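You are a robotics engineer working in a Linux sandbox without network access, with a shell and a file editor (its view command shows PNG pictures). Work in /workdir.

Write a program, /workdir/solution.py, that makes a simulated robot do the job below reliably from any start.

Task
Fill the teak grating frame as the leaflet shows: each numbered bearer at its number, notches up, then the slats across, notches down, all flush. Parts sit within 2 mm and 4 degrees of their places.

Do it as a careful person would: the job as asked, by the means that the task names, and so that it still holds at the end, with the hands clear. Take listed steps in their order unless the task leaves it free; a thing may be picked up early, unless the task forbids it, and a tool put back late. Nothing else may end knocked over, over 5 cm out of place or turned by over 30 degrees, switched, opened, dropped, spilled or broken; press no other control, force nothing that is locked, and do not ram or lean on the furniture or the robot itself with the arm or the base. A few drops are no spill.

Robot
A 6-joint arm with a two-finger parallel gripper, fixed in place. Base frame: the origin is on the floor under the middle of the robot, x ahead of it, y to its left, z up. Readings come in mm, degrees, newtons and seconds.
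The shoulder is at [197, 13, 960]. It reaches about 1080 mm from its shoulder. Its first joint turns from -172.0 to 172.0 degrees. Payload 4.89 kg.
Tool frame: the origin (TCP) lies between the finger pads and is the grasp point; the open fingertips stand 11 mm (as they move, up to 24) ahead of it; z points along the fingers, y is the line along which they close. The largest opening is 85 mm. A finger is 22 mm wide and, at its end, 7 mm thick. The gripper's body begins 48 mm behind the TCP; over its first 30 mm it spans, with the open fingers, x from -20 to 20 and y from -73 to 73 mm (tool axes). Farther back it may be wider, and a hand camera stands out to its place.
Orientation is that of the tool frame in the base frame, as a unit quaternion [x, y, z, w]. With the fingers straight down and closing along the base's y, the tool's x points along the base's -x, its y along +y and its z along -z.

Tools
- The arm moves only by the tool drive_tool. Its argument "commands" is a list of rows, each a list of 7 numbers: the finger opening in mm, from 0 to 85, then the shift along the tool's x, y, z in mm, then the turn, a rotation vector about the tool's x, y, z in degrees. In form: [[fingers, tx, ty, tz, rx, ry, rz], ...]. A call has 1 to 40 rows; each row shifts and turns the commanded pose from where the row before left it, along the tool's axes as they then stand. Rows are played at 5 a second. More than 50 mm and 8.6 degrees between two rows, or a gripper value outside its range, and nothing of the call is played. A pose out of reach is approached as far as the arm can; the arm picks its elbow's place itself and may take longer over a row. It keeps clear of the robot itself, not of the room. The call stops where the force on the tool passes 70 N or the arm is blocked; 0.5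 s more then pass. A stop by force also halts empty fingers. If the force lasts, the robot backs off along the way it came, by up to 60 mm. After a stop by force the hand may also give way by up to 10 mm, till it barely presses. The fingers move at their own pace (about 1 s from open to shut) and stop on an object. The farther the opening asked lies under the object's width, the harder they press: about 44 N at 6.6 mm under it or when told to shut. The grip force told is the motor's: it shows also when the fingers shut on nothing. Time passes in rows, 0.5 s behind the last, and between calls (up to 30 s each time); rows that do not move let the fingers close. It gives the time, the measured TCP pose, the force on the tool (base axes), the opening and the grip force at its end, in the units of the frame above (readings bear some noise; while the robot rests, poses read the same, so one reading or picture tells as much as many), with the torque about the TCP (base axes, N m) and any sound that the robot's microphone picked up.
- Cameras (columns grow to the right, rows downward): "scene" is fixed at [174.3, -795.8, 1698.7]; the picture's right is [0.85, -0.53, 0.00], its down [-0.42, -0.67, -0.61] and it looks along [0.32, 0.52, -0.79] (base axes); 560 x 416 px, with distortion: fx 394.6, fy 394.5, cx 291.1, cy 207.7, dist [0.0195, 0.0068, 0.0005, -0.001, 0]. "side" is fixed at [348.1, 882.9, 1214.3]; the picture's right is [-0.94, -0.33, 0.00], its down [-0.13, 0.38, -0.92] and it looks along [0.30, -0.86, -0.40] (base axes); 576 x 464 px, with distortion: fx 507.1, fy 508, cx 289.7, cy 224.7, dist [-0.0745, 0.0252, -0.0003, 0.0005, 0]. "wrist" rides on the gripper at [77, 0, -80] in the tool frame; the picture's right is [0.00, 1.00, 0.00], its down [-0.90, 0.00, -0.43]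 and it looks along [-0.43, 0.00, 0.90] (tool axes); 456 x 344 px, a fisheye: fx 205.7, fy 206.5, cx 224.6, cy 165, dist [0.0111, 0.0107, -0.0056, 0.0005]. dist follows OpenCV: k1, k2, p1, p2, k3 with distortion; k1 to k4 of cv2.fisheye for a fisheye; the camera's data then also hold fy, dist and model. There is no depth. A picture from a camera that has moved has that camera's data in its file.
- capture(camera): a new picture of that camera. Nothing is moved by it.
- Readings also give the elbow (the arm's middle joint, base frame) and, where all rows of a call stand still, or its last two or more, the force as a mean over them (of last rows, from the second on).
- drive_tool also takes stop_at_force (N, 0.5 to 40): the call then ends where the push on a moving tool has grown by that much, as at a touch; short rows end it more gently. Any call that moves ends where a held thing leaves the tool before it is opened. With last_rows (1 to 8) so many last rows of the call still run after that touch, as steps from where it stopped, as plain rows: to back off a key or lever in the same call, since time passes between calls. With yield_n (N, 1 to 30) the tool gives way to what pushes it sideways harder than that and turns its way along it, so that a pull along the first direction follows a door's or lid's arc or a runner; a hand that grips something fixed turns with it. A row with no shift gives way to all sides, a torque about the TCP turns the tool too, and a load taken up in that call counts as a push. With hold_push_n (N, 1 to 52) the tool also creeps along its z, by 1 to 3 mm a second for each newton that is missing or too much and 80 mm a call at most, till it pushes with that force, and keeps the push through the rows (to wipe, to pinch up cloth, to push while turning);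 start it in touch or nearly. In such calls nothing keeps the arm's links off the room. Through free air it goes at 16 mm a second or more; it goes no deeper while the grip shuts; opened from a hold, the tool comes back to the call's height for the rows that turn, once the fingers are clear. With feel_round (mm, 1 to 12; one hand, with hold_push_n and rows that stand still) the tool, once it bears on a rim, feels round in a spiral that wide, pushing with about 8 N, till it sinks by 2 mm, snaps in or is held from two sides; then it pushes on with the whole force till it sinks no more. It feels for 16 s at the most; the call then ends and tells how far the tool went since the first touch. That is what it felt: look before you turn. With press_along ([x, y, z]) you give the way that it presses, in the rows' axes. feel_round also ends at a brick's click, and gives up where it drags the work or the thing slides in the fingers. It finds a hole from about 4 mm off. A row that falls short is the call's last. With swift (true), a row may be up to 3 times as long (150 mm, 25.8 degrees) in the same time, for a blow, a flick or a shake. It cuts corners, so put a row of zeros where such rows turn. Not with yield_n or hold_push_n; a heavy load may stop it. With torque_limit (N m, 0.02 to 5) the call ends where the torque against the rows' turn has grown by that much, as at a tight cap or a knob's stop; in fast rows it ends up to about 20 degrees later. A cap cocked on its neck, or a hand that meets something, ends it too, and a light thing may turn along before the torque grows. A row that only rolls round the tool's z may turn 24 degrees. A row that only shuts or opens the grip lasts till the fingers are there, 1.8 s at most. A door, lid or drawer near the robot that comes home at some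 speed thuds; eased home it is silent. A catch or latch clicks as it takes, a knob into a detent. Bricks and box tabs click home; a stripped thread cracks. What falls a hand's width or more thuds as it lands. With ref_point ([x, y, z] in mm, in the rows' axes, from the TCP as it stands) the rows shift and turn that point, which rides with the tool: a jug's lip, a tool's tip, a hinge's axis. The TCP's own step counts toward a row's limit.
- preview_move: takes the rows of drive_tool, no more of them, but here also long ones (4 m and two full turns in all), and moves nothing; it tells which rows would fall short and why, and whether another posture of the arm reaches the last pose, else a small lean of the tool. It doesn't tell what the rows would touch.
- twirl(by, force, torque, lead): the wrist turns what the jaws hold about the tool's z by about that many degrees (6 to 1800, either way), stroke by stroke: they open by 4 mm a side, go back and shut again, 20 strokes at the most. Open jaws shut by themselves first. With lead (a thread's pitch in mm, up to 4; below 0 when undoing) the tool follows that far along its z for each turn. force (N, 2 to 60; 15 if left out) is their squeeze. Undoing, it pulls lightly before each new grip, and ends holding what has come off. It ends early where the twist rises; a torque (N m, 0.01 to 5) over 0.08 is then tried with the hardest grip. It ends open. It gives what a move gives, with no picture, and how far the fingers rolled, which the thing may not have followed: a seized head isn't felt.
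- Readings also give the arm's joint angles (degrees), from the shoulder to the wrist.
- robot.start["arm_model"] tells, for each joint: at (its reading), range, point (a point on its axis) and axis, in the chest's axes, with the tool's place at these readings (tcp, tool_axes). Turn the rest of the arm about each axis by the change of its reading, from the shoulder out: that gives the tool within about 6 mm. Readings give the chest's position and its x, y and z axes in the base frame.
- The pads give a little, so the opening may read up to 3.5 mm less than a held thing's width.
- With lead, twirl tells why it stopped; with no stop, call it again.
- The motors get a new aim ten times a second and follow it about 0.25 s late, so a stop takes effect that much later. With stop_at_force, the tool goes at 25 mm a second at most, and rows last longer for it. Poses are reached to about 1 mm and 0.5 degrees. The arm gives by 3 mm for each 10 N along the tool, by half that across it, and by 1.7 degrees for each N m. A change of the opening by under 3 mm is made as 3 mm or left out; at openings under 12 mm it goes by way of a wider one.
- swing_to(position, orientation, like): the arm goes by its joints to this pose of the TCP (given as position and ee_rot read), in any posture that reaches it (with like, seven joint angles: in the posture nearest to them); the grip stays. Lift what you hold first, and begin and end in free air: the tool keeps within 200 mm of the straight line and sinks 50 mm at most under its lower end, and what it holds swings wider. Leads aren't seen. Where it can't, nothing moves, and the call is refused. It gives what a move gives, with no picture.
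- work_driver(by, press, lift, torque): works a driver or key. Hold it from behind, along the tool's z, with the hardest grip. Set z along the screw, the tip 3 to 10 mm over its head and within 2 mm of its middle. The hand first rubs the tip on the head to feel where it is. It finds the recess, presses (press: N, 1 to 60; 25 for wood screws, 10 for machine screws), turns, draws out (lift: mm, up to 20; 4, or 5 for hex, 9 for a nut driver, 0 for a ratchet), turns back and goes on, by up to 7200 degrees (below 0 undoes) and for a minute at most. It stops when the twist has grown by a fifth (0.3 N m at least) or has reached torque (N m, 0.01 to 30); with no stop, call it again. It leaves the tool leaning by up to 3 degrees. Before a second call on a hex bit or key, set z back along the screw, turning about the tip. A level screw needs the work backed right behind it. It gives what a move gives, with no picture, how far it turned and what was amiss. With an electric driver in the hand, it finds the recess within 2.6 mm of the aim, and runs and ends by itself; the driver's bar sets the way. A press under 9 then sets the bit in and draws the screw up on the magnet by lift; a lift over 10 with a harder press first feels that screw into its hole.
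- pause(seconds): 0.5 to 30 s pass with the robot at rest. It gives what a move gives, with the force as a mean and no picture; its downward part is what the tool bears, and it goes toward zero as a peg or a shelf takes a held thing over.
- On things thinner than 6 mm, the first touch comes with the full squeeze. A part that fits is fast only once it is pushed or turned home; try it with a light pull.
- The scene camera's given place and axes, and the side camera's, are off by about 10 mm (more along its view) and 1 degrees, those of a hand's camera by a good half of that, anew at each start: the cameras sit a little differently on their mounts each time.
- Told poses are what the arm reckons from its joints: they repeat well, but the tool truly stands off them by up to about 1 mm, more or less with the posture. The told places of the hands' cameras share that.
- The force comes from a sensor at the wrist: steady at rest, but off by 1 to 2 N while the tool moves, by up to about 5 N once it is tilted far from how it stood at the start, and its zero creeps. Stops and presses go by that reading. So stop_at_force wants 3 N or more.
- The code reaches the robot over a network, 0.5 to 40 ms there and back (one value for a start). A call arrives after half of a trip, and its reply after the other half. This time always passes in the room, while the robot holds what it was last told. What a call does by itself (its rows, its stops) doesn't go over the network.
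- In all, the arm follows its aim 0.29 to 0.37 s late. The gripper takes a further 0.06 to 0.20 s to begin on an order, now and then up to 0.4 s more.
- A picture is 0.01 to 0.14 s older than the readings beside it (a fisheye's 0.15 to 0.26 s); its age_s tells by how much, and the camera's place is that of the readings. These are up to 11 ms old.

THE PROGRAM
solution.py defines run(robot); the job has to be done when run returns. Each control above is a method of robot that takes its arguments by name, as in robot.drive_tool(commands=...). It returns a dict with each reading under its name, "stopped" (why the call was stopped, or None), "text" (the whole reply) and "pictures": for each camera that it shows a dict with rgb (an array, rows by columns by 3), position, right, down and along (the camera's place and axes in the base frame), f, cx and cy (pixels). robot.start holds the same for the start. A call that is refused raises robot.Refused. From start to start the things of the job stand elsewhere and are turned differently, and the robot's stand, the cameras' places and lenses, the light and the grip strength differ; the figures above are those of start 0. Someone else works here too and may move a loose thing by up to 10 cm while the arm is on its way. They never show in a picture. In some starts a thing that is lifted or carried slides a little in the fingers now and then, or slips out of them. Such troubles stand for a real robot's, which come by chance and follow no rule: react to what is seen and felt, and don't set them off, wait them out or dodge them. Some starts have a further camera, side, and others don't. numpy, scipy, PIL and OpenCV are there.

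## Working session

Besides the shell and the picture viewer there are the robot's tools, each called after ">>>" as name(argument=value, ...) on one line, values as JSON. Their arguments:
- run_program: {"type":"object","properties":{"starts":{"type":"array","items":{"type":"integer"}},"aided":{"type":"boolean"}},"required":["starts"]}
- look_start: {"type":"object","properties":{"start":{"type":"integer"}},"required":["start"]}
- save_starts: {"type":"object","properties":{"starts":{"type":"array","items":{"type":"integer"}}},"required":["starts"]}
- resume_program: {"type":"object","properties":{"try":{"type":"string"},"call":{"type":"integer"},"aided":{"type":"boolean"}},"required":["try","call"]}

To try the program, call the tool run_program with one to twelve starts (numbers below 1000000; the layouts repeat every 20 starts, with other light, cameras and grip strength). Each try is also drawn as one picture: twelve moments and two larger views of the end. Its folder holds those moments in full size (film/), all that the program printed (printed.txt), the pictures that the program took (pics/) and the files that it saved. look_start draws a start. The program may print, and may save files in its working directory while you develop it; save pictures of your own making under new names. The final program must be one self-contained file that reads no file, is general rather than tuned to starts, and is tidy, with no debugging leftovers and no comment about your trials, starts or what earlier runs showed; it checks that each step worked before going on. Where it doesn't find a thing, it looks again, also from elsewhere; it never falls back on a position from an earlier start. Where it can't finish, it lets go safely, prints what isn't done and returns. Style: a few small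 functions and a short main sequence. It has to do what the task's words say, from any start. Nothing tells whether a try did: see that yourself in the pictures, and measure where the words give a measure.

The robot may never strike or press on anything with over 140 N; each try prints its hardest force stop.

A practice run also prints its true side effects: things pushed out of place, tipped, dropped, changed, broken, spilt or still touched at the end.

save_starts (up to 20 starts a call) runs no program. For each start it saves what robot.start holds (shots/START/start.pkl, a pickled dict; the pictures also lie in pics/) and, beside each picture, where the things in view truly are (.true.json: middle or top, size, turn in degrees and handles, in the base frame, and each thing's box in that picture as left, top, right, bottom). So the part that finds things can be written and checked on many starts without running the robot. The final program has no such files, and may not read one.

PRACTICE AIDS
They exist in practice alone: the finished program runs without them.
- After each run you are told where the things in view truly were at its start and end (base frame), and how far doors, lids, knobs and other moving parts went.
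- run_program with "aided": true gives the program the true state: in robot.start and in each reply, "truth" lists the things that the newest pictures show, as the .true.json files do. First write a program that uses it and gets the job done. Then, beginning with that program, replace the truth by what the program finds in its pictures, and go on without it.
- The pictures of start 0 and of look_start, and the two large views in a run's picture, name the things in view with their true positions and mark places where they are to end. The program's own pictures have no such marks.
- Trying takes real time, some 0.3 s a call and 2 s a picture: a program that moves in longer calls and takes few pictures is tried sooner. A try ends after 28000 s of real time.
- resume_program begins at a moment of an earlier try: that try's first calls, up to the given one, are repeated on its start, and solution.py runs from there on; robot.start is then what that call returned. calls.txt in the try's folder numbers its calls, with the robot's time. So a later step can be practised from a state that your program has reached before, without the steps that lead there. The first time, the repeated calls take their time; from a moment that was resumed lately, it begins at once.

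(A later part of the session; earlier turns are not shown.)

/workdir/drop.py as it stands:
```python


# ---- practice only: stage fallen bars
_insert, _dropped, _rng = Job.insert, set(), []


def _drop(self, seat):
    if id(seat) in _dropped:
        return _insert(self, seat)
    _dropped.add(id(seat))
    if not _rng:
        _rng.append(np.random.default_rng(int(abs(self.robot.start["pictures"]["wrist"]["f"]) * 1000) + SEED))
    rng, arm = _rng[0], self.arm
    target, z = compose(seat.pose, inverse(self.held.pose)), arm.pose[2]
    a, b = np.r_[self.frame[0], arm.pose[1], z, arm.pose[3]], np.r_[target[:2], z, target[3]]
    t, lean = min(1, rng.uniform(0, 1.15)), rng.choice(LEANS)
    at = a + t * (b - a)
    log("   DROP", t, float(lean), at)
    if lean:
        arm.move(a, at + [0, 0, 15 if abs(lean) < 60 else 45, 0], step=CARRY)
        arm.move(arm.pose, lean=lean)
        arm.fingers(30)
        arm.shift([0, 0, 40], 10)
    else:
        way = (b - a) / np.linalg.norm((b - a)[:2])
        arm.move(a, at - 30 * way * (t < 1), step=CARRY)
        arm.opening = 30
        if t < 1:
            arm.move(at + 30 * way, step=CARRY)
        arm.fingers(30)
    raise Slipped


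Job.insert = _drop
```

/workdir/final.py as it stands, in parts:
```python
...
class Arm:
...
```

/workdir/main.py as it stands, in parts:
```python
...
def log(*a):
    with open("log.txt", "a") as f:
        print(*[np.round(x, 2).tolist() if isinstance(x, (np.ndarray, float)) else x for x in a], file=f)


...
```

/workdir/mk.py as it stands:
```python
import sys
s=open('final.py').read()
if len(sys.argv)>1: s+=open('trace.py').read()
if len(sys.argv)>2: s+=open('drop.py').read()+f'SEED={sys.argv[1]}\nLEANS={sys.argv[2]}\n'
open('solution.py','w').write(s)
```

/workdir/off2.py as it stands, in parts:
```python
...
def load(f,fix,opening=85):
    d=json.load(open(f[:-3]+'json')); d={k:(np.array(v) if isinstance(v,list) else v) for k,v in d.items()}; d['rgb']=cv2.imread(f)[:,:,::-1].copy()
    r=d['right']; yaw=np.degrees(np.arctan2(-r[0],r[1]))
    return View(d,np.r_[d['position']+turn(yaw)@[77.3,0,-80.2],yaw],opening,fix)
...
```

View /tmp/d.png

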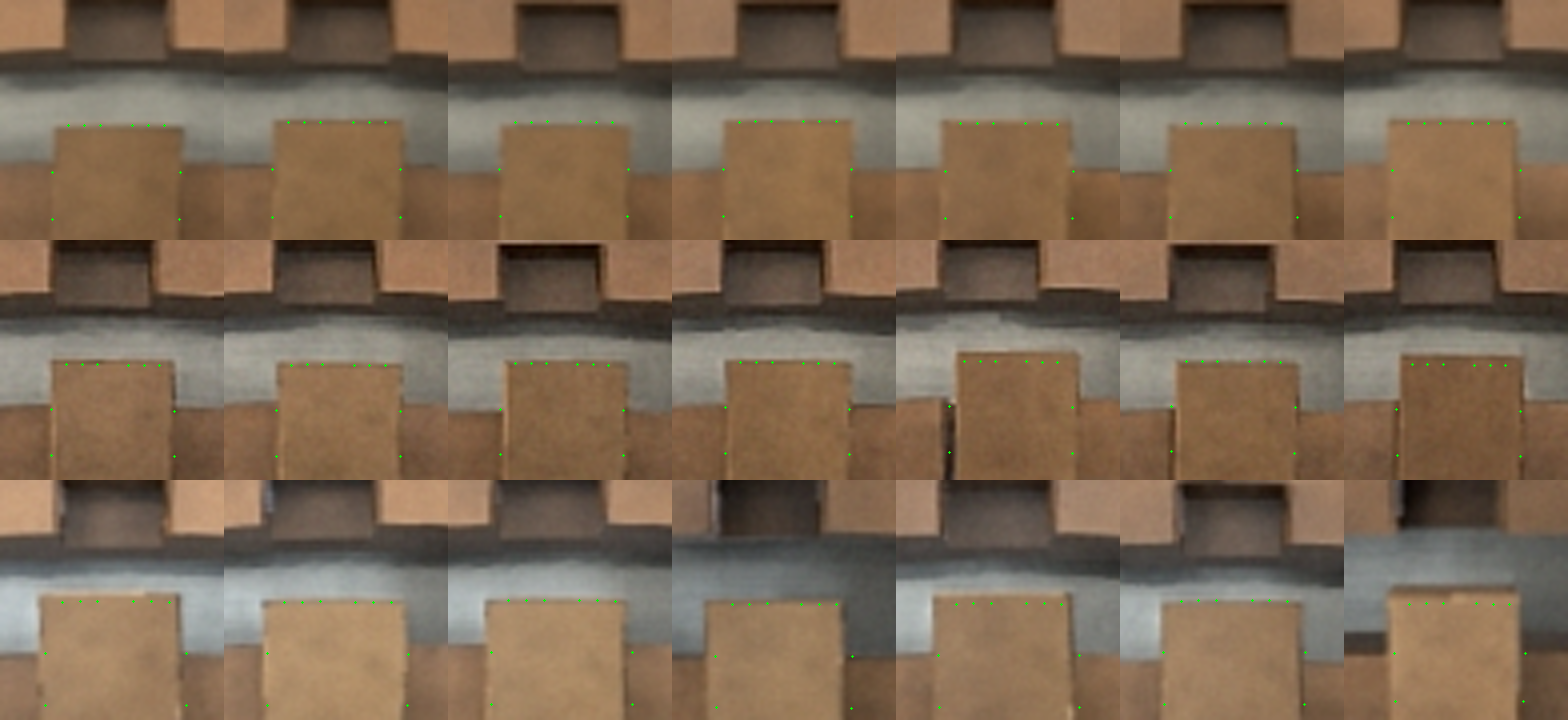

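```bash
cd /workdir && cmp solution.py final.py && grep -c "log(" solution.py
```

```text
2
```

>>> run_program(starts=[2000,2101,2202,2303,2404,2505,2606,2707,2808,2909])

```text
start 2000: the program ran to its end; ended at 572 s after 369 calls; force stops 0; side effects: none; picture: runs/033_start2000/film.png
truly, at the start (base frame, mm): grating bearer middle [647.0, 232.0, 749.0], turned -1.0 degrees; grating bearer middle [704.0, 382.0, 749.0], turned 174.0 degrees; grating bearer middle [585.0, 130.0, 749.0], turned -6.0 degrees; grating bearer middle [629.0, 273.0, 749.0], turned 0.0 degrees; grating bearer middle [611.0, 189.0, 749.0], turned 1.0 degrees; grating bearer middle [591.0, 323.0, 749.0], turned 1.0 degrees; grating slat middle [519.0, -338.0, 749.0], turned 1.0 degrees; grating slat middle [608.0, -380.0, 749.0], turned 0.0 degrees; grating slat middle [600.0, -420.0, 749.0], turned 0.0 degrees; grating slat middle [538.0, -469.0, 749.0], turned 0.0 degrees; grating slat middle [608.0, -500.0, 749.0], turned 0.0 degrees; grating slat middle [584.0, -544.0, 749.0], turned 0.0 degrees; grating slat middle [589.0, -638.0, 749.0], turned 161.0 degrees
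truly, at the end (base frame, mm): grating bearer middle [517.0, -100.0, 758.0], turned 90.0 degrees; grating bearer middle [551.0, -100.0, 758.0], turned -90.0 degrees; grating bearer middle [585.0, -100.0, 758.0], turned 90.0 degrees; grating bearer middle [619.0, -100.0, 758.0], turned 90.0 degrees; grating bearer middle [653.0, -100.0, 758.0], turned 90.0 degrees; grating bearer middle [687.0, -100.0, 758.0], turned 90.0 degrees; grating slat middle [602.0, 2.0, 758.0], turned 0.0 degrees; grating slat middle [602.0, -32.0, 758.0], turned 0.0 degrees; grating slat middle [602.0, -66.0, 758.0], turned 0.0 degrees; grating slat middle [602.0, -100.0, 758.0], turned 0.0 degrees; grating slat middle [602.0, -134.0, 758.0], turned 0.0 degrees; grating slat middle [602.0, -168.0, 758.0], turned 0.0 degrees; grating slat middle [602.0, -202.0, 758.0], turned 180.0 degrees; leaflet middle [970.0, -95.0, 873.0], turned -92.0 degrees

start 2101: the program ran to its end; ended at 737 s after 469 calls; force stops 0; side effects: none; picture: runs/033_start2101/film.png
truly, at the start (base frame, mm): grating bearer middle [737.0, 225.0, 749.0], turned 4.0 degrees; grating bearer middle [760.0, 394.0, 749.0], turned -2.0 degrees; grating bearer middle [773.0, 123.0, 749.0], turned 1.0 degrees; grating bearer middle [747.0, 271.0, 749.0], turned -1.0 degrees; grating bearer middle [719.0, 169.0, 749.0], turned -3.0 degrees; grating bearer middle [892.0, 327.0, 749.0], turned -9.0 degrees; grating slat middle [685.0, -339.0, 749.0], turned -1.0 degrees; grating slat middle [769.0, -378.0, 749.0], turned 0.0 degrees; grating slat middle [762.0, -413.0, 749.0], turned 1.0 degrees; grating slat middle [795.0, -457.0, 749.0], turned 3.0 degrees; grating slat middle [758.0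, -500.0, 749.0], turned 0.0 degrees; grating slat middle [750.0, -537.0, 749.0], turned 1.0 degrees; grating slat middle [798.0, -620.0, 749.0], turned -14.0 degrees
truly, at the end (base frame, mm): grating bearer middle [667.0, -100.0, 758.0], turned 90.0 degrees; grating bearer middle [701.0, -100.0, 758.0], turned 90.0 degrees; grating bearer middle [735.0, -100.0, 758.0], turned 90.0 degrees; grating bearer middle [769.0, -100.0, 758.0], turned 90.0 degrees; grating bearer middle [803.0, -100.0, 758.0], turned 90.0 degrees; grating bearer middle [837.0, -100.0, 758.0], turned 90.0 degrees; grating slat middle [752.0, 2.0, 758.0], turned 0.0 degrees; grating slat middle [752.0, -32.0, 758.0], turned 0.0 degrees; grating slat middle [752.0, -66.0, 758.0], turned 0.0 degrees; grating slat middle [752.0, -100.0, 758.0], turned 0.0 degrees; grating slat middle [752.0, -134.0, 758.0], turned 0.0 degrees; grating slat middle [752.0, -168.0, 758.0], turned 0.0 degrees; grating slat middle [752.0, -202.0, 758.0], turned 0.0 degrees; leaflet middle [1121.0, -137.0, 873.0], turned -96.0 degrees

start 2202: the program ran to its end; ended at 718 s after 419 calls; force stops 0; side effects: none; picture: runs/033_start2202/film.png
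truly, at the start (base frame, mm): grating bearer middle [680.0, 424.0, 749.0], turned 0.0 degrees; grating bearer middle [712.0, 563.0, 749.0], turned 0.0 degrees; grating bearer middle [749.0, 331.0, 749.0], turned -7.0 degrees; grating bearer middle [690.0, 473.0, 749.0], turned -1.0 degrees; grating bearer middle [695.0, 383.0, 749.0], turned -1.0 degrees; grating bearer middle [691.0, 520.0, 749.0], turned -1.0 degrees; grating slat middle [664.0, -141.0, 749.0], turned -3.0 degrees; grating slat middle [708.0, -180.0, 749.0], turned 0.0 degrees; grating slat middle [785.0, -213.0, 749.0], turned -1.0 degrees; grating slat middle [735.0, -259.0, 749.0], turned 0.0 degrees; grating slat middle [708.0, -300.0, 749.0], turned 0.0 degrees; grating slat middle [661.0, -359.0, 749.0], turned 10.0 degrees; grating slat middle [683.0, -438.0, 749.0], turned 11.0 degrees
truly, at the end (base frame, mm): grating bearer middle [617.0, 100.0, 758.0], turned 90.0 degrees; grating bearer middle [651.0, 100.0, 758.0], turned 90.0 degrees; grating bearer middle [685.0, 100.0, 758.0], turned 90.0 degrees; grating bearer middle [719.0, 100.0, 758.0], turned 90.0 degrees; grating bearer middle [753.0, 100.0, 758.0], turned 90.0 degrees; grating bearer middle [787.0, 100.0, 758.0], turned 90.0 degrees; grating slat middle [702.0, 202.0, 758.0], turned 0.0 degrees; grating slat middle [702.0, 168.0, 758.0], turned 0.0 degrees; grating slat middle [702.0, 134.0, 758.0], turned 0.0 degrees; grating slat middle [702.0, 100.0, 758.0], turned 0.0 degrees; grating slat middle [702.0, 66.0, 758.0], turned 0.0 degrees; grating slat middle [702.0, 32.0, 758.0], turned 0.0 degrees; grating slat middle [702.0, -2.0, 758.0], turned 0.0 degrees; leaflet middle [1082.0, 222.0, 873.0], turned -82.0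 degrees

start 2303: the program ran to its end; ended at 593 s after 372 calls; force stops 0; side effects: none; picture: runs/033_start2303/film.png
truly, at the start (base frame, mm): grating bearer middle [639.0, 382.0, 749.0], turned -1.0 degrees; grating bearer middle [696.0, 531.0, 749.0], turned 7.0 degrees; grating bearer middle [609.0, 267.0, 749.0], turned 0.0 degrees; grating bearer middle [655.0, 422.0, 749.0], turned -2.0 degrees; grating bearer middle [599.0, 319.0, 749.0], turned 6.0 degrees; grating bearer middle [658.0, 481.0, 749.0], turned 0.0 degrees; grating slat middle [600.0, -170.0, 749.0], turned 4.0 degrees; grating slat middle [645.0, -228.0, 749.0], turned -1.0 degrees; grating slat middle [661.0, -271.0, 749.0], turned 4.0 degrees; grating slat middle [642.0, -310.0, 749.0], turned 0.0 degrees; grating slat middle [655.0, -346.0, 749.0], turned -1.0 degrees; grating slat middle [659.0, -380.0, 749.0], turned 0.0 degrees; grating slat middle [700.0, -461.0, 749.0], turned 160.0 degrees
truly, at the end (base frame, mm): grating bearer middle [567.0, 50.0, 758.0], turned 90.0 degrees; grating bearer middle [601.0, 50.0, 758.0], turned 90.0 degrees; grating bearer middle [635.0, 50.0, 758.0], turned 90.0 degrees; grating bearer middle [669.0, 50.0, 758.0], turned 90.0 degrees; grating bearer middle [703.0, 50.0, 758.0], turned 90.0 degrees; grating bearer middle [737.0, 50.0, 758.0], turned 90.0 degrees; grating slat middle [652.0, 152.0, 758.0], turned 0.0 degrees; grating slat middle [652.0, 118.0, 758.0], turned 0.0 degrees; grating slat middle [652.0, 84.0, 758.0], turned 0.0 degrees; grating slat middle [652.0, 50.0, 758.0], turned 0.0 degrees; grating slat middle [652.0, 16.0, 758.0], turned 0.0 degrees; grating slat middle [652.0,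 -18.0, 758.0], turned 0.0 degrees; grating slat middle [652.0, -52.0, 758.0], turned -180.0 degrees; leaflet middle [944.0, 134.0, 873.0], turned -85.0 degrees

start 2404: the program ran to its end; ended at 531 s after 358 calls; force stops 0; side effects: none; picture: runs/033_start2404/film.png
truly, at the start (base frame, mm): grating bearer middle [790.0, 366.0, 749.0], turned 0.0 degrees; grating bearer middle [748.0, 573.0, 749.0], turned 162.0 degrees; grating bearer middle [722.0, 273.0, 749.0], turned 2.0 degrees; grating bearer middle [731.0, 418.0, 749.0], turned 3.0 degrees; grating bearer middle [735.0, 322.0, 749.0], turned 0.0 degrees; grating bearer middle [645.0, 468.0, 749.0], turned -4.0 degrees; grating slat middle [704.0, -176.0, 749.0], turned 7.0 degrees; grating slat middle [649.0, -230.0, 749.0], turned 0.0 degrees; grating slat middle [703.0, -270.0, 749.0], turned 1.0 degrees; grating slat middle [702.0, -308.0, 749.0], turned 2.0 degrees; grating slat middle [670.0, -355.0, 749.0], turned 2.0 degrees; grating slat middle [645.0, -403.0, 749.0], turned 2.0 degrees; grating slat middle [672.0, -480.0, 749.0], turned 1.0 degrees
truly, at the end (base frame, mm): grating bearer middle [617.0, 50.0, 758.0], turned 90.0 degrees; grating bearer middle [651.0, 50.0, 758.0], turned -90.0 degrees; grating bearer middle [685.0, 50.0, 758.0], turned 90.0 degrees; grating bearer middle [719.0, 50.0, 758.0], turned 90.0 degrees; grating bearer middle [753.0, 50.0, 758.0], turned 90.0 degrees; grating bearer middle [787.0, 50.0, 758.0], turned 90.0 degrees; grating slat middle [702.0, 152.0, 758.0], turned 0.0 degrees; grating slat middle [702.0, 118.0, 758.0], turned 0.0 degrees; grating slat middle [702.0, 84.0, 758.0], turned 0.0 degrees; grating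 slat middle [702.0, 50.0, 758.0], turned 0.0 degrees; grating slat middle [702.0, 16.0, 758.0], turned 0.0 degrees; grating slat middle [702.0, -18.0, 758.0], turned 0.0 degrees; grating slat middle [702.0, -52.0, 758.0], turned 0.0 degrees; leaflet middle [1071.0, 32.0, 873.0], turned -74.0 degrees

start 2505: the program ran to its end; ended at 752 s after 454 calls; force stops 0; side effects: none; picture: runs/033_start2505/film.png
truly, at the start (base frame, mm): grating bearer middle [703.0, 283.0, 749.0], turned -2.0 degrees; grating bearer middle [822.0, 416.0, 749.0], turned 173.0 degrees; grating bearer middle [774.0, 170.0, 749.0], turned -5.0 degrees; grating bearer middle [652.0, 319.0, 749.0], turned 0.0 degrees; grating bearer middle [734.0, 235.0, 749.0], turned -4.0 degrees; grating bearer middle [652.0, 359.0, 749.0], turned -178.0 degrees; grating slat middle [721.0, -284.0, 749.0], turned -4.0 degrees; grating slat middle [660.0, -334.0, 749.0], turned 3.0 degrees; grating slat middle [650.0, -370.0, 749.0], turned 0.0 degrees; grating slat middle [620.0, -412.0, 749.0], turned -3.0 degrees; grating slat middle [658.0, -450.0, 749.0], turned 0.0 degrees; grating slat middle [741.0, -491.0, 749.0], turned -3.0 degrees; grating slat middle [685.0, -619.0, 749.0], turned -6.0 degrees
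truly, at the end (base frame, mm): grating bearer middle [567.0, -50.0, 758.0], turned 90.0 degrees; grating bearer middle [601.0, -50.0, 758.0], turned -90.0 degrees; grating bearer middle [635.0, -50.0, 758.0], turned 90.0 degrees; grating bearer middle [669.0, -50.0, 758.0], turned 90.0 degrees; grating bearer middle [703.0, -50.0, 758.0], turned 90.0 degrees; grating bearer middle [737.0, -50.0, 758.0], turned -90.0 degrees; grating slat middle [652.0, 52.0, 758.0], turned 0.0 degrees; grating slat middle [652.0, 18.0, 758.0], turned 0.0 degrees; grating slat middle [652.0, -16.0, 758.0], turned 0.0 degrees; grating slat middle [652.0, -50.0, 758.0], turned 0.0 degrees; grating slat middle [652.0, -84.0, 758.0], turned 0.0 degrees; grating slat middle [652.0, -118.0, 758.0], turned 0.0 degrees; grating slat middle [652.0, -152.0, 758.0], turned 0.0 degrees; leaflet middle [997.0, -124.0, 873.0], turned -91.0 degrees

start 2606: the program ran to its end; ended at 560 s after 372 calls; force stops 0; side effects: none; picture: runs/033_start2606/film.png
truly, at the start (base frame, mm): grating bearer middle [647.0, 274.0, 749.0], turned 1.0 degrees; grating bearer middle [681.0, 423.0, 749.0], turned -179.0 degrees; grating bearer middle [629.0, 184.0, 749.0], turned -4.0 degrees; grating bearer middle [711.0, 314.0, 749.0], turned -179.0 degrees; grating bearer middle [667.0, 227.0, 749.0], turned -1.0 degrees; grating bearer middle [637.0, 356.0, 749.0], turned -1.0 degrees; grating slat middle [657.0, -282.0, 749.0], turned -3.0 degrees; grating slat middle [602.0, -327.0, 749.0], turned -1.0 degrees; grating slat middle [642.0, -373.0, 749.0], turned -3.0 degrees; grating slat middle [657.0, -414.0, 749.0], turned 0.0 degrees; grating slat middle [595.0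, -453.0, 749.0], turned 3.0 degrees; grating slat middle [650.0, -490.0, 749.0], turned 0.0 degrees; grating slat middle [630.0, -623.0, 749.0], turned -47.0 degrees
truly, at the end (base frame, mm): grating bearer middle [567.0, -50.0, 758.0], turned 90.0 degrees; grating bearer middle [601.0, -50.0, 758.0], turned -90.0 degrees; grating bearer middle [635.0, -50.0, 758.0], turned 90.0 degrees; grating bearer middle [669.0, -50.0, 758.0], turned -90.0 degrees; grating bearer middle [703.0, -50.0, 758.0], turned 90.0 degrees; grating bearer middle [737.0, -50.0, 758.0], turned 90.0 degrees; grating slat middle [652.0, 52.0, 758.0], turned 0.0 degrees; grating slat middle [652.0, 18.0, 758.0], turned 0.0 degrees; grating slat middle [652.0, -16.0, 758.0], turned 0.0 degrees; grating slat middle [652.0, -50.0, 758.0], turned 0.0 degrees; grating slat middle [652.0, -84.0, 758.0], turned 0.0 degrees; grating slat middle [652.0, -118.0, 758.0], turned 0.0 degrees; grating slat middle [652.0, -152.0, 758.0], turned 0.0 degrees; leaflet middle [969.0, -129.0, 873.0], turned -87.0 degrees

start 2707: the program ran to its end; ended at 473 s after 292 calls; force stops 1, the hardest at 70 N; side effects: none; picture: runs/033_start2707/film.png
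truly, at the start (base frame, mm): grating bearer middle [747.0, 378.0, 749.0], turned 1.0 degrees; grating bearer middle [726.0, 527.0, 749.0], turned 10.0 degrees; grating bearer middle [802.0, 292.0, 749.0], turned 4.0 degrees; grating bearer middle [794.0, 429.0, 749.0], turned 0.0 degrees; grating bearer middle [752.0, 333.0, 749.0], turned 0.0 degrees; grating bearer middle [752.0, 462.0, 749.0], turned 0.0 degrees; grating slat middle [813.0, -190.0, 749.0], turned 2.0 degrees; grating slat middle [758.0, -230.0, 749.0], turned 0.0 degrees; grating slat middle [745.0, -262.0, 749.0], turned 1.0 degrees; grating slat middle [741.0, -315.0, 749.0], turned 1.0 degrees; grating slat middle [758.0, -350.0, 749.0], turned 0.0 degrees; grating slat middle [806.0, -412.0, 749.0], turned -3.0 degrees; grating slat middle [813.0, -497.0, 749.0], turned 174.0 degrees
truly, at the end (base frame, mm): grating bearer middle [667.0, 50.0, 758.0], turned 90.0 degrees; grating bearer middle [701.0, 50.0, 758.0], turned 90.0 degrees; grating bearer middle [735.0, 50.0, 758.0], turned 90.0 degrees; grating bearer middle [769.0, 50.0, 758.0], turned 90.0 degrees; grating bearer middle [803.0, 50.0, 758.0], turned 90.0 degrees; grating bearer middle [837.0, 50.0, 758.0], turned 90.0 degrees; grating slat middle [752.0, 152.0, 758.0], turned 0.0 degrees; grating slat middle [752.0, 118.0, 758.0], turned 0.0 degrees; grating slat middle [745.0, -262.0, 749.0], turned 1.0 degrees; grating slat middle [741.0, -315.0, 749.0], turned 1.0 degrees; grating slat middle [758.0, -350.0, 749.0], turned 0.0 degrees; grating slat middle [806.0, -412.0, 749.0], turned -3.0 degrees; grating slat middle [813.0, -497.0, 749.0], turned 174.0 degrees; leaflet middle [1108.0, -74.0, 873.0], turned -108.0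 degrees
Stopped: the arm was stopped in row 2: the force on the tool passed its limit at 70 N (the readings are from after the stop); the commanded pose is now the measured one
Not in the frame: slat 2, slat 3, slat 4, slat 5, slat 6, slat 7

start 2808: the program ran to its end; ended at 611 s after 388 calls; force stops 0; side effects: none; picture: runs/033_start2808/film.png
truly, at the start (base frame, mm): grating bearer middle [635.0, 279.0, 749.0], turned -4.0 degrees; grating bearer middle [626.0, 437.0, 749.0], turned 16.0 degrees; grating bearer middle [611.0, 187.0, 749.0], turned 0.0 degrees; grating bearer middle [652.0, 319.0, 749.0], turned 0.0 degrees; grating bearer middle [630.0, 230.0, 749.0], turned 4.0 degrees; grating bearer middle [652.0, 362.0, 749.0], turned 0.0 degrees; grating slat middle [623.0, -275.0, 749.0], turned 6.0 degrees; grating slat middle [658.0, -330.0, 749.0], turned 0.0 degrees; grating slat middle [635.0, -378.0, 749.0], turned 0.0 degrees; grating slat middle [699.0, -414.0, 749.0], turned 0.0 degrees; grating slat middle [647.0, -455.0, 749.0], turned 0.0 degrees; grating slat middle [650.0, -490.0, 749.0], turned 0.0 degrees; grating slat middle [621.0, -610.0, 749.0], turned -19.0 degrees
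truly, at the end (base frame, mm): grating bearer middle [567.0, -50.0, 758.0], turned 90.0 degrees; grating bearer middle [601.0, -50.0, 758.0], turned 90.0 degrees; grating bearer middle [635.0, -50.0, 758.0], turned 90.0 degrees; grating bearer middle [669.0, -50.0, 758.0], turned 90.0 degrees; grating bearer middle [703.0, -50.0, 758.0], turned 90.0 degrees; grating bearer middle [737.0, -50.0, 758.0], turned 90.0 degrees; grating slat middle [652.0, 52.0, 758.0], turned 0.0 degrees; grating slat middle [652.0, 18.0, 758.0], turned 0.0 degrees; grating slat middle [652.0, -16.0, 758.0], turned 0.0 degrees; grating slat middle [652.0, -50.0, 758.0], turned 0.0 degrees; grating slat middle [652.0, -84.0, 758.0], turned 0.0 degrees; grating slat middle [652.0, -118.0, 758.0], turned 0.0 degrees; grating slat middle [652.0, -152.0, 758.0], turned 0.0 degrees; leaflet middle [931.0, -70.0, 873.0], turned -86.0 degrees

start 2909: the program ran to its end; ended at 634 s after 389 calls; force stops 0; side effects: none; picture: runs/033_start2909/film.png
truly, at the start (base frame, mm): grating bearer middle [652.0, 222.0, 749.0], turned -2.0 degrees; grating bearer middle [622.0, 407.0, 749.0], turned 162.0 degrees; grating bearer middle [676.0, 140.0, 749.0], turned 5.0 degrees; grating bearer middle [650.0, 274.0, 749.0], turned 2.0 degrees; grating bearer middle [652.0, 183.0, 749.0], turned 0.0 degrees; grating bearer middle [628.0, 320.0, 749.0], turned 4.0 degrees; grating slat middle [701.0, -328.0, 749.0], turned 3.0 degrees; grating slat middle [755.0, -368.0, 749.0], turned 0.0 degrees; grating slat middle [641.0, -408.0, 749.0], turned 0.0 degrees; grating slat middle [590.0, -457.0, 749.0], turned 2.0 degrees; grating slat middle [688.0, -505.0, 749.0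], turned 1.0 degrees; grating slat middle [622.0, -576.0, 749.0], turned -9.0 degrees; grating slat middle [716.0, -702.0, 749.0], turned 177.0 degrees
truly, at the end (base frame, mm): grating bearer middle [567.0, -100.0, 758.0], turned 90.0 degrees; grating bearer middle [601.0, -100.0, 758.0], turned -90.0 degrees; grating bearer middle [635.0, -100.0, 758.0], turned 90.0 degrees; grating bearer middle [669.0, -100.0, 758.0], turned 90.0 degrees; grating bearer middle [703.0, -100.0, 758.0], turned 90.0 degrees; grating bearer middle [737.0, -100.0, 758.0], turned 90.0 degrees; grating slat middle [652.0, 2.0, 758.0], turned 0.0 degrees; grating slat middle [652.0, -32.0, 758.0], turned 0.0 degrees; grating slat middle [652.0, -66.0, 758.0], turned 0.0 degrees; grating slat middle [652.0, -100.0, 758.0], turned 0.0 degrees; grating slat middle [652.0, -134.0, 758.0], turned 0.0 degrees; grating slat middle [652.0, -168.0, 758.0], turned 0.0 degrees; grating slat middle [652.0, -202.0, 758.0], turned 180.0 degrees; leaflet middle [1018.0, -106.0, 873.0], turned -96.0 degrees
```

```bash
cd /workdir && grep -n "log(" solution.py; tail -42 runs/033_start2707/calls.txt | tr '\n' ';'; echo; python3 - <<'E'
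import glob,json,cv2,numpy as np,os
al=sorted(glob.glob('runs/033_start2707/pics/*wrist.png'),key=lambda f:int(os.path.basename(f).split('_')[0]))
ims=[]
for f in al[-6:]:
    p=json.load(open(f[:-4]+'.json'))['position']; print(os.path.basename(f),p)
    im=cv2.imread(f); cv2.putText(im,os.path.basename(f)[:3],(5,20),0,0.6,(0,0,255),2); ims.append(im)
cv2.imwrite('/tmp/d.png',np.vstack([np.hstack(ims[:3]),np.hstack(ims[3:])]))
E
ls runs/033_start2707/film
```

```text
200:    return np.log((np.maximum(rgb[..., 0], 0) + 8) / (np.maximum(rgb[..., 1], 0) + 8))
452:        shade = np.log(np.maximum(colours, 8))
251 396.0 s drive_tool;252 396.0 s capture;253 397.2 s drive_tool;254 398.7 s drive_tool;255 399.7 s drive_tool;256 401.7 s drive_tool;257 402.8 s drive_tool;258 402.8 s capture;259 407.7 s drive_tool;260 408.7 s drive_tool;261 408.7 s capture;262 413.6 s drive_tool;263 414.6 s drive_tool;264 414.6 s capture;265 419.9 s drive_tool;266 424.2 s drive_tool;267 425.5 s drive_tool;268 426.5 s drive_tool;269 428.0 s drive_tool;270 430.6 s drive_tool;271 432.2 s drive_tool;272 434.5 s drive_tool;273 435.5 s drive_tool;274 437.6 s drive_tool;275 438.6 s drive_tool;276 438.6 s capture;277 443.4 s drive_tool;278 444.4 s drive_tool;279 444.4 s capture;280 449.0 s drive_tool;281 450.1 s drive_tool;282 450.1 s capture;283 454.6 s drive_tool;284 458.9 s drive_tool;285 460.2 s drive_tool;286 461.2 s drive_tool;287 462.9 s drive_tool;288 466.6 s drive_tool;289 468.1 s drive_tool;290 469.2 s drive_tool;291 470.5 s drive_tool;292 472.7 s drive_tool;
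298_wrist.png [653.4, 120.3, 1087.8]
301_wrist.png [662.6, 125.3, 1007.6]
304_wrist.png [664.7, 124.5, 967.6]
317_wrist.png [664.8, 124.0, 1087.4]
321_wrist.png [664.2, 122.4, 1007.6]
324_wrist.png [663.8, 122.9, 967.9]
00_0s.png
01_25s.png
02_49s.png
03_73s.png
04_98s.png
05_126s.png
06_164s.png
07_206s.png
08_255s.png
09_320s.png
10_397s.png
11_473s.png
```

View /tmp/d.png

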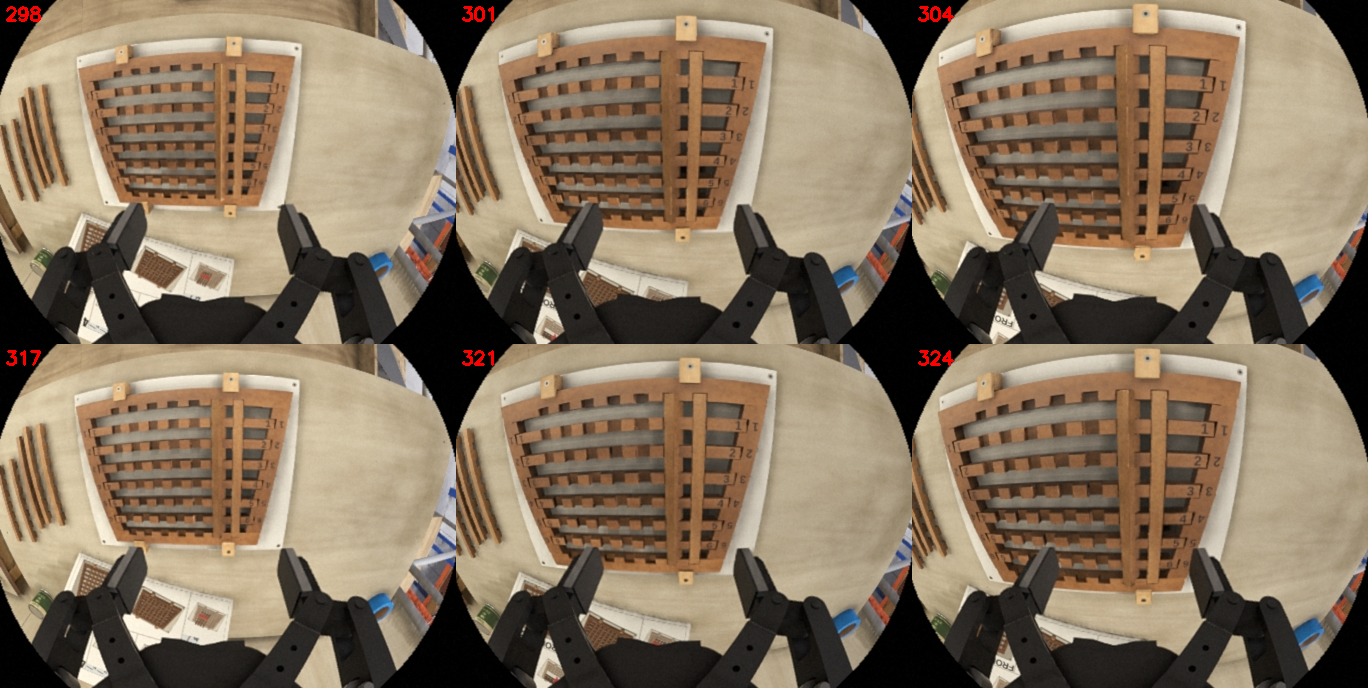

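```bash
cd /workdir && cat > solution.py <<'E'
def run(robot):
    s = robot.start
    print({k: s.get(k) for k in ("time_s", "position", "ee_rot", "force", "moment", "width", "grasp_force", "stopped")})
    robot.capture(camera="wrist")
E
sed -n 236,250p runs/033_start2707/calls.txt | tr '\n' ';'
```

```text
236 373.2 s drive_tool;237 375.8 s drive_tool;238 377.0 s drive_tool;239 378.3 s drive_tool;240 381.7 s drive_tool;241 382.7 s drive_tool;242 382.8 s capture;243 384.5 s drive_tool;244 385.5 s drive_tool;245 385.5 s capture;246 386.8 s drive_tool;247 388.2 s drive_tool;248 389.6 s drive_tool;249 390.9 s drive_tool;250 394.9 s drive_tool;
```

>>> resume_program(try="033_start2707", call=289)

```text
start 2707: the program ran to its end; ended at 468 s after 1 calls; force stops 1, the hardest at 70 N; side effects: grate bearer3 is still touched; grate slat1 is still touched; picture: runs/034_start2707/film.png
truly, at the start (base frame, mm): grating bearer middle [747.0, 378.0, 749.0], turned 1.0 degrees; grating bearer middle [726.0, 527.0, 749.0], turned 10.0 degrees; grating bearer middle [802.0, 292.0, 749.0], turned 4.0 degrees; grating bearer middle [794.0, 429.0, 749.0], turned 0.0 degrees; grating bearer middle [752.0, 333.0, 749.0], turned 0.0 degrees; grating bearer middle [752.0, 462.0, 749.0], turned 0.0 degrees; grating slat middle [813.0, -190.0, 749.0], turned 2.0 degrees; grating slat middle [758.0, -230.0, 749.0], turned 0.0 degrees; grating slat middle [745.0, -262.0, 749.0], turned 1.0 degrees; grating slat middle [741.0, -315.0, 749.0], turned 1.0 degrees; grating slat middle [758.0, -350.0, 749.0], turned 0.0 degrees; grating slat middle [806.0, -412.0, 749.0], turned -3.0 degrees; grating slat middle [813.0, -497.0, 749.0], turned 174.0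 degrees
truly, at the end (base frame, mm): grating bearer middle [667.0, 50.0, 758.0], turned 90.0 degrees; grating bearer middle [701.0, 50.0, 758.0], turned 90.0 degrees; grating bearer middle [735.0, 50.0, 758.0], turned 90.0 degrees; grating bearer middle [769.0, 50.0, 758.0], turned 90.0 degrees; grating bearer middle [803.0, 50.0, 758.0], turned 90.0 degrees; grating bearer middle [837.0, 50.0, 758.0], turned 90.0 degrees; grating slat middle [752.0, 152.0, 758.0], turned 0.0 degrees; grating slat middle [752.0, 118.0, 759.0], turned 0.0 degrees; grating slat middle [745.0, -262.0, 749.0], turned 1.0 degrees; grating slat middle [741.0, -315.0, 749.0], turned 1.0 degrees; grating slat middle [758.0, -350.0, 749.0], turned 0.0 degrees; grating slat middle [806.0, -412.0, 749.0], turned -3.0 degrees; grating slat middle [813.0, -497.0, 749.0], turned 174.0 degrees; leaflet middle [1108.0, -74.0, 873.0], turned -108.0 degrees
{'time_s': 468.1, 'position': [746.2, 119.0, 786.1], 'ee_rot': [0.001, 0.966, 0.004, 0.26], 'force': [0.2, 0.3, 0.3], 'moment': [-0.07, 0.11, -0.09], 'width': 14.7, 'grasp_force': 26.9, 'stopped': 'stopped in row 2: the force on the tool passed its limit at 70 N (the readings are from after the stop); the commanded pose is now the measured one'}
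```

>>> resume_program(try="033_start2707", call=290)

```text
start 2707: the program ran to its end; ended at 469 s after 1 calls; force stops 1, the hardest at 70 N; side effects: grate bearer3 is still touched; grate slat1 is still touched; picture: runs/035_start2707/film.png
truly, at the start (base frame, mm): grating bearer middle [747.0, 378.0, 749.0], turned 1.0 degrees; grating bearer middle [726.0, 527.0, 749.0], turned 10.0 degrees; grating bearer middle [802.0, 292.0, 749.0], turned 4.0 degrees; grating bearer middle [794.0, 429.0, 749.0], turned 0.0 degrees; grating bearer middle [752.0, 333.0, 749.0], turned 0.0 degrees; grating bearer middle [752.0, 462.0, 749.0], turned 0.0 degrees; grating slat middle [813.0, -190.0, 749.0], turned 2.0 degrees; grating slat middle [758.0, -230.0, 749.0], turned 0.0 degrees; grating slat middle [745.0, -262.0, 749.0], turned 1.0 degrees; grating slat middle [741.0, -315.0, 749.0], turned 1.0 degrees; grating slat middle [758.0, -350.0, 749.0], turned 0.0 degrees; grating slat middle [806.0, -412.0, 749.0], turned -3.0 degrees; grating slat middle [813.0, -497.0, 749.0], turned 174.0 degrees
truly, at the end (base frame, mm): grating bearer middle [667.0, 50.0, 758.0], turned 90.0 degrees; grating bearer middle [701.0, 50.0, 758.0], turned 90.0 degrees; grating bearer middle [735.0, 50.0, 758.0], turned 90.0 degrees; grating bearer middle [769.0, 50.0, 758.0], turned 90.0 degrees; grating bearer middle [803.0, 50.0, 758.0], turned 90.0 degrees; grating bearer middle [837.0, 50.0, 758.0], turned 90.0 degrees; grating slat middle [752.0, 152.0, 758.0], turned 0.0 degrees; grating slat middle [752.0, 118.0, 759.0], turned 0.0 degrees; grating slat middle [745.0, -262.0, 749.0], turned 1.0 degrees; grating slat middle [741.0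, -315.0, 749.0], turned 1.0 degrees; grating slat middle [758.0, -350.0, 749.0], turned 0.0 degrees; grating slat middle [806.0, -412.0, 749.0], turned -3.0 degrees; grating slat middle [813.0, -497.0, 749.0], turned 174.0 degrees; leaflet middle [1108.0, -74.0, 873.0], turned -108.0 degrees
{'time_s': 469.2, 'position': [745.9, 119.0, 786.0], 'ee_rot': [0.001, 0.966, 0.004, 0.26], 'force': [0.5, 0.5, 0.2], 'moment': [-0.05, 0.13, -0.08], 'width': 14.7, 'grasp_force': 26.3, 'stopped': "stopped in row 3: the force on the tool changed by as much as was asked; the commanded pose now lies on the row's line, as far along as the tool got"}
```

>>> resume_program(try="033_start2707", call=291)

```text
start 2707: the program ran to its end; ended at 470 s after 1 calls; force stops 1, the hardest at 70 N; side effects: none; picture: runs/036_start2707/film.png
truly, at the start (base frame, mm): grating bearer middle [747.0, 378.0, 749.0], turned 1.0 degrees; grating bearer middle [726.0, 527.0, 749.0], turned 10.0 degrees; grating bearer middle [802.0, 292.0, 749.0], turned 4.0 degrees; grating bearer middle [794.0, 429.0, 749.0], turned 0.0 degrees; grating bearer middle [752.0, 333.0, 749.0], turned 0.0 degrees; grating bearer middle [752.0, 462.0, 749.0], turned 0.0 degrees; grating slat middle [813.0, -190.0, 749.0], turned 2.0 degrees; grating slat middle [758.0, -230.0, 749.0], turned 0.0 degrees; grating slat middle [745.0, -262.0, 749.0], turned 1.0 degrees; grating slat middle [741.0, -315.0, 749.0], turned 1.0 degrees; grating slat middle [758.0, -350.0, 749.0], turned 0.0 degrees; grating slat middle [806.0, -412.0, 749.0], turned -3.0 degrees; grating slat middle [813.0, -497.0, 749.0], turned 174.0 degrees
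truly, at the end (base frame, mm): grating bearer middle [667.0, 50.0, 758.0], turned 90.0 degrees; grating bearer middle [701.0, 50.0, 758.0], turned 90.0 degrees; grating bearer middle [735.0, 50.0, 758.0], turned 90.0 degrees; grating bearer middle [769.0, 50.0, 758.0], turned 90.0 degrees; grating bearer middle [803.0, 50.0, 758.0], turned 90.0 degrees; grating bearer middle [837.0, 50.0, 758.0], turned 90.0 degrees; grating slat middle [752.0, 152.0, 758.0], turned 0.0 degrees; grating slat middle [752.0, 118.0, 758.0], turned 0.0 degrees; grating slat middle [745.0, -262.0, 749.0], turned 1.0 degrees; grating slat middle [741.0, -315.0, 749.0], turned 1.0 degrees; grating slat middle [758.0, -350.0, 749.0], turned 0.0 degrees; grating slat middle [806.0, -412.0, 749.0], turned -3.0 degrees; grating slat middle [813.0, -497.0, 749.0], turned 174.0 degrees; leaflet middle [1108.0, -74.0, 873.0], turned -108.0 degrees
{'time_s': 470.5, 'position': [745.9, 119.0, 786.0], 'ee_rot': [0.001, 0.966, 0.004, 0.26], 'force': [0.7, 0.1, -0.2], 'moment': [-0.01, 0.11, -0.04], 'width': 20.0, 'grasp_force': 0.0, 'stopped': None}
```

```bash
cd /workdir && python3 mk.py && ls -d runs/03[4-9]*
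```

```text
runs/034_start2707
runs/035_start2707
runs/036_start2707
```

```bash
cd /workdir && cp final.py solution.py && cat >> solution.py <<'E'


def run(robot):
    arm = Arm(robot); arm.opening = 33.0
    def show(tag):
        s = arm.reading
        print(tag, {k: s.get(k) for k in ("position", "force", "moment", "width", "grasp_force")}, (s.get("stopped") or "")[:70])
    show("start")
    robot.capture(camera="wrist")
    for w in (29, 25, 21, 17, 13, 0):
        arm.reading = robot.drive_tool(commands=[[w, 0, 0, 0, 0, 0, 0]] * 3)
        show(w)
    robot.capture(camera="wrist")
E
```

```text
(no output)
```

>>> resume_program(try="033_start2707", call=288)

```text
start 2707: the program ran to its end; ended at 475 s after 8 calls; force stops 0; side effects: grate slat1 is still touched; picture: runs/037_start2707/film.png
truly, at the start (base frame, mm): grating bearer middle [747.0, 378.0, 749.0], turned 1.0 degrees; grating bearer middle [726.0, 527.0, 749.0], turned 10.0 degrees; grating bearer middle [802.0, 292.0, 749.0], turned 4.0 degrees; grating bearer middle [794.0, 429.0, 749.0], turned 0.0 degrees; grating bearer middle [752.0, 333.0, 749.0], turned 0.0 degrees; grating bearer middle [752.0, 462.0, 749.0], turned 0.0 degrees; grating slat middle [813.0, -190.0, 749.0], turned 2.0 degrees; grating slat middle [758.0, -230.0, 749.0], turned 0.0 degrees; grating slat middle [745.0, -262.0, 749.0], turned 1.0 degrees; grating slat middle [741.0, -315.0, 749.0], turned 1.0 degrees; grating slat middle [758.0, -350.0, 749.0], turned 0.0 degrees; grating slat middle [806.0, -412.0, 749.0], turned -3.0 degrees; grating slat middle [813.0, -497.0, 749.0], turned 174.0 degrees
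truly, at the end (base frame, mm): grating bearer middle [667.0, 50.0, 758.0], turned 90.0 degrees; grating bearer middle [701.0, 50.0, 758.0], turned 90.0 degrees; grating bearer middle [735.0, 50.0, 758.0], turned 90.0 degrees; grating bearer middle [769.0, 50.0, 758.0], turned 90.0 degrees; grating bearer middle [803.0, 50.0, 758.0], turned 90.0 degrees; grating bearer middle [837.0, 50.0, 758.0], turned 90.0 degrees; grating slat middle [752.0, 152.0, 758.0], turned 0.0 degrees; grating slat middle [753.0, 121.0, 763.0], turned 0.0 degrees; grating slat middle [745.0, -262.0, 749.0], turned 1.0 degrees; grating slat middle [741.0, -315.0, 749.0], turned 1.0 degrees; grating slat middle [758.0, -350.0, 749.0], turned 0.0 degrees; grating slat middle [806.0, -412.0, 749.0], turned -3.0 degrees; grating slat middle [813.0, -497.0, 749.0], turned 174.0 degrees; leaflet middle [1108.0, -74.0, 873.0], turned -108.0 degrees
start {'position': [746.4, 118.9, 785.6], 'force': [1.2, 0.2, 0.5], 'moment': [-0.01, 0.18, -0.04], 'width': 32.8, 'grasp_force': 0.1} stopped in row 16: the force on the tool changed by as much as was ask
29 {'position': [746.4, 118.9, 785.6], 'force': [1.3, 0.3, -0.1], 'moment': [-0.02, 0.19, -0.05], 'width': 28.8, 'grasp_force': 0.0} 
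25 {'position': [746.5, 119.8, 785.8], 'force': [1.3, 2.8, 0.6], 'moment': [0.05, 0.19, -0.05], 'width': 25.6, 'grasp_force': 1.5} 
21 {'position': [746.4, 120.9, 786.2], 'force': [0.8, 4.7, 1.0], 'moment': [0.22, 0.22, 0.01], 'width': 22.4, 'grasp_force': 2.7} 
17 {'position': [746.7, 120.6, 788.1], 'force': [-1.2, 4.9, 6.1], 'moment': [0.19, 0.14, -0.08], 'width': 20.0, 'grasp_force': 15.3} 
13 {'position': [746.6, 120.5, 788.3], 'force': [-1.4, 4.9, 6.3], 'moment': [0.2, 0.12, -0.08], 'width': 19.5, 'grasp_force': 20.5} 
0 {'position': [746.6, 120.4, 788.5], 'force': [-1.5, 4.5, 7.0], 'moment': [0.23, 0.1, -0.06], 'width': 19.5, 'grasp_force': 19.6}
```

```bash
cd /workdir && python3 mk.py && d=$(ls -d runs/* | tail -1) && python3 - "$d" <<'E'
import sys,glob,cv2,numpy as np
fs=sorted(glob.glob(sys.argv[1]+'/pics/*wrist.png'))[-2:]; print(fs)
cv2.imwrite('/tmp/d.png',np.hstack([cv2.resize(cv2.imread(f)[60:330,120:330],None,fx=3,fy=3,interpolation=cv2.INTER_CUBIC) for f in fs]))
E
```

```text
['runs/037_start2707/pics/332_wrist.png', 'runs/037_start2707/pics/340_wrist.png']
```

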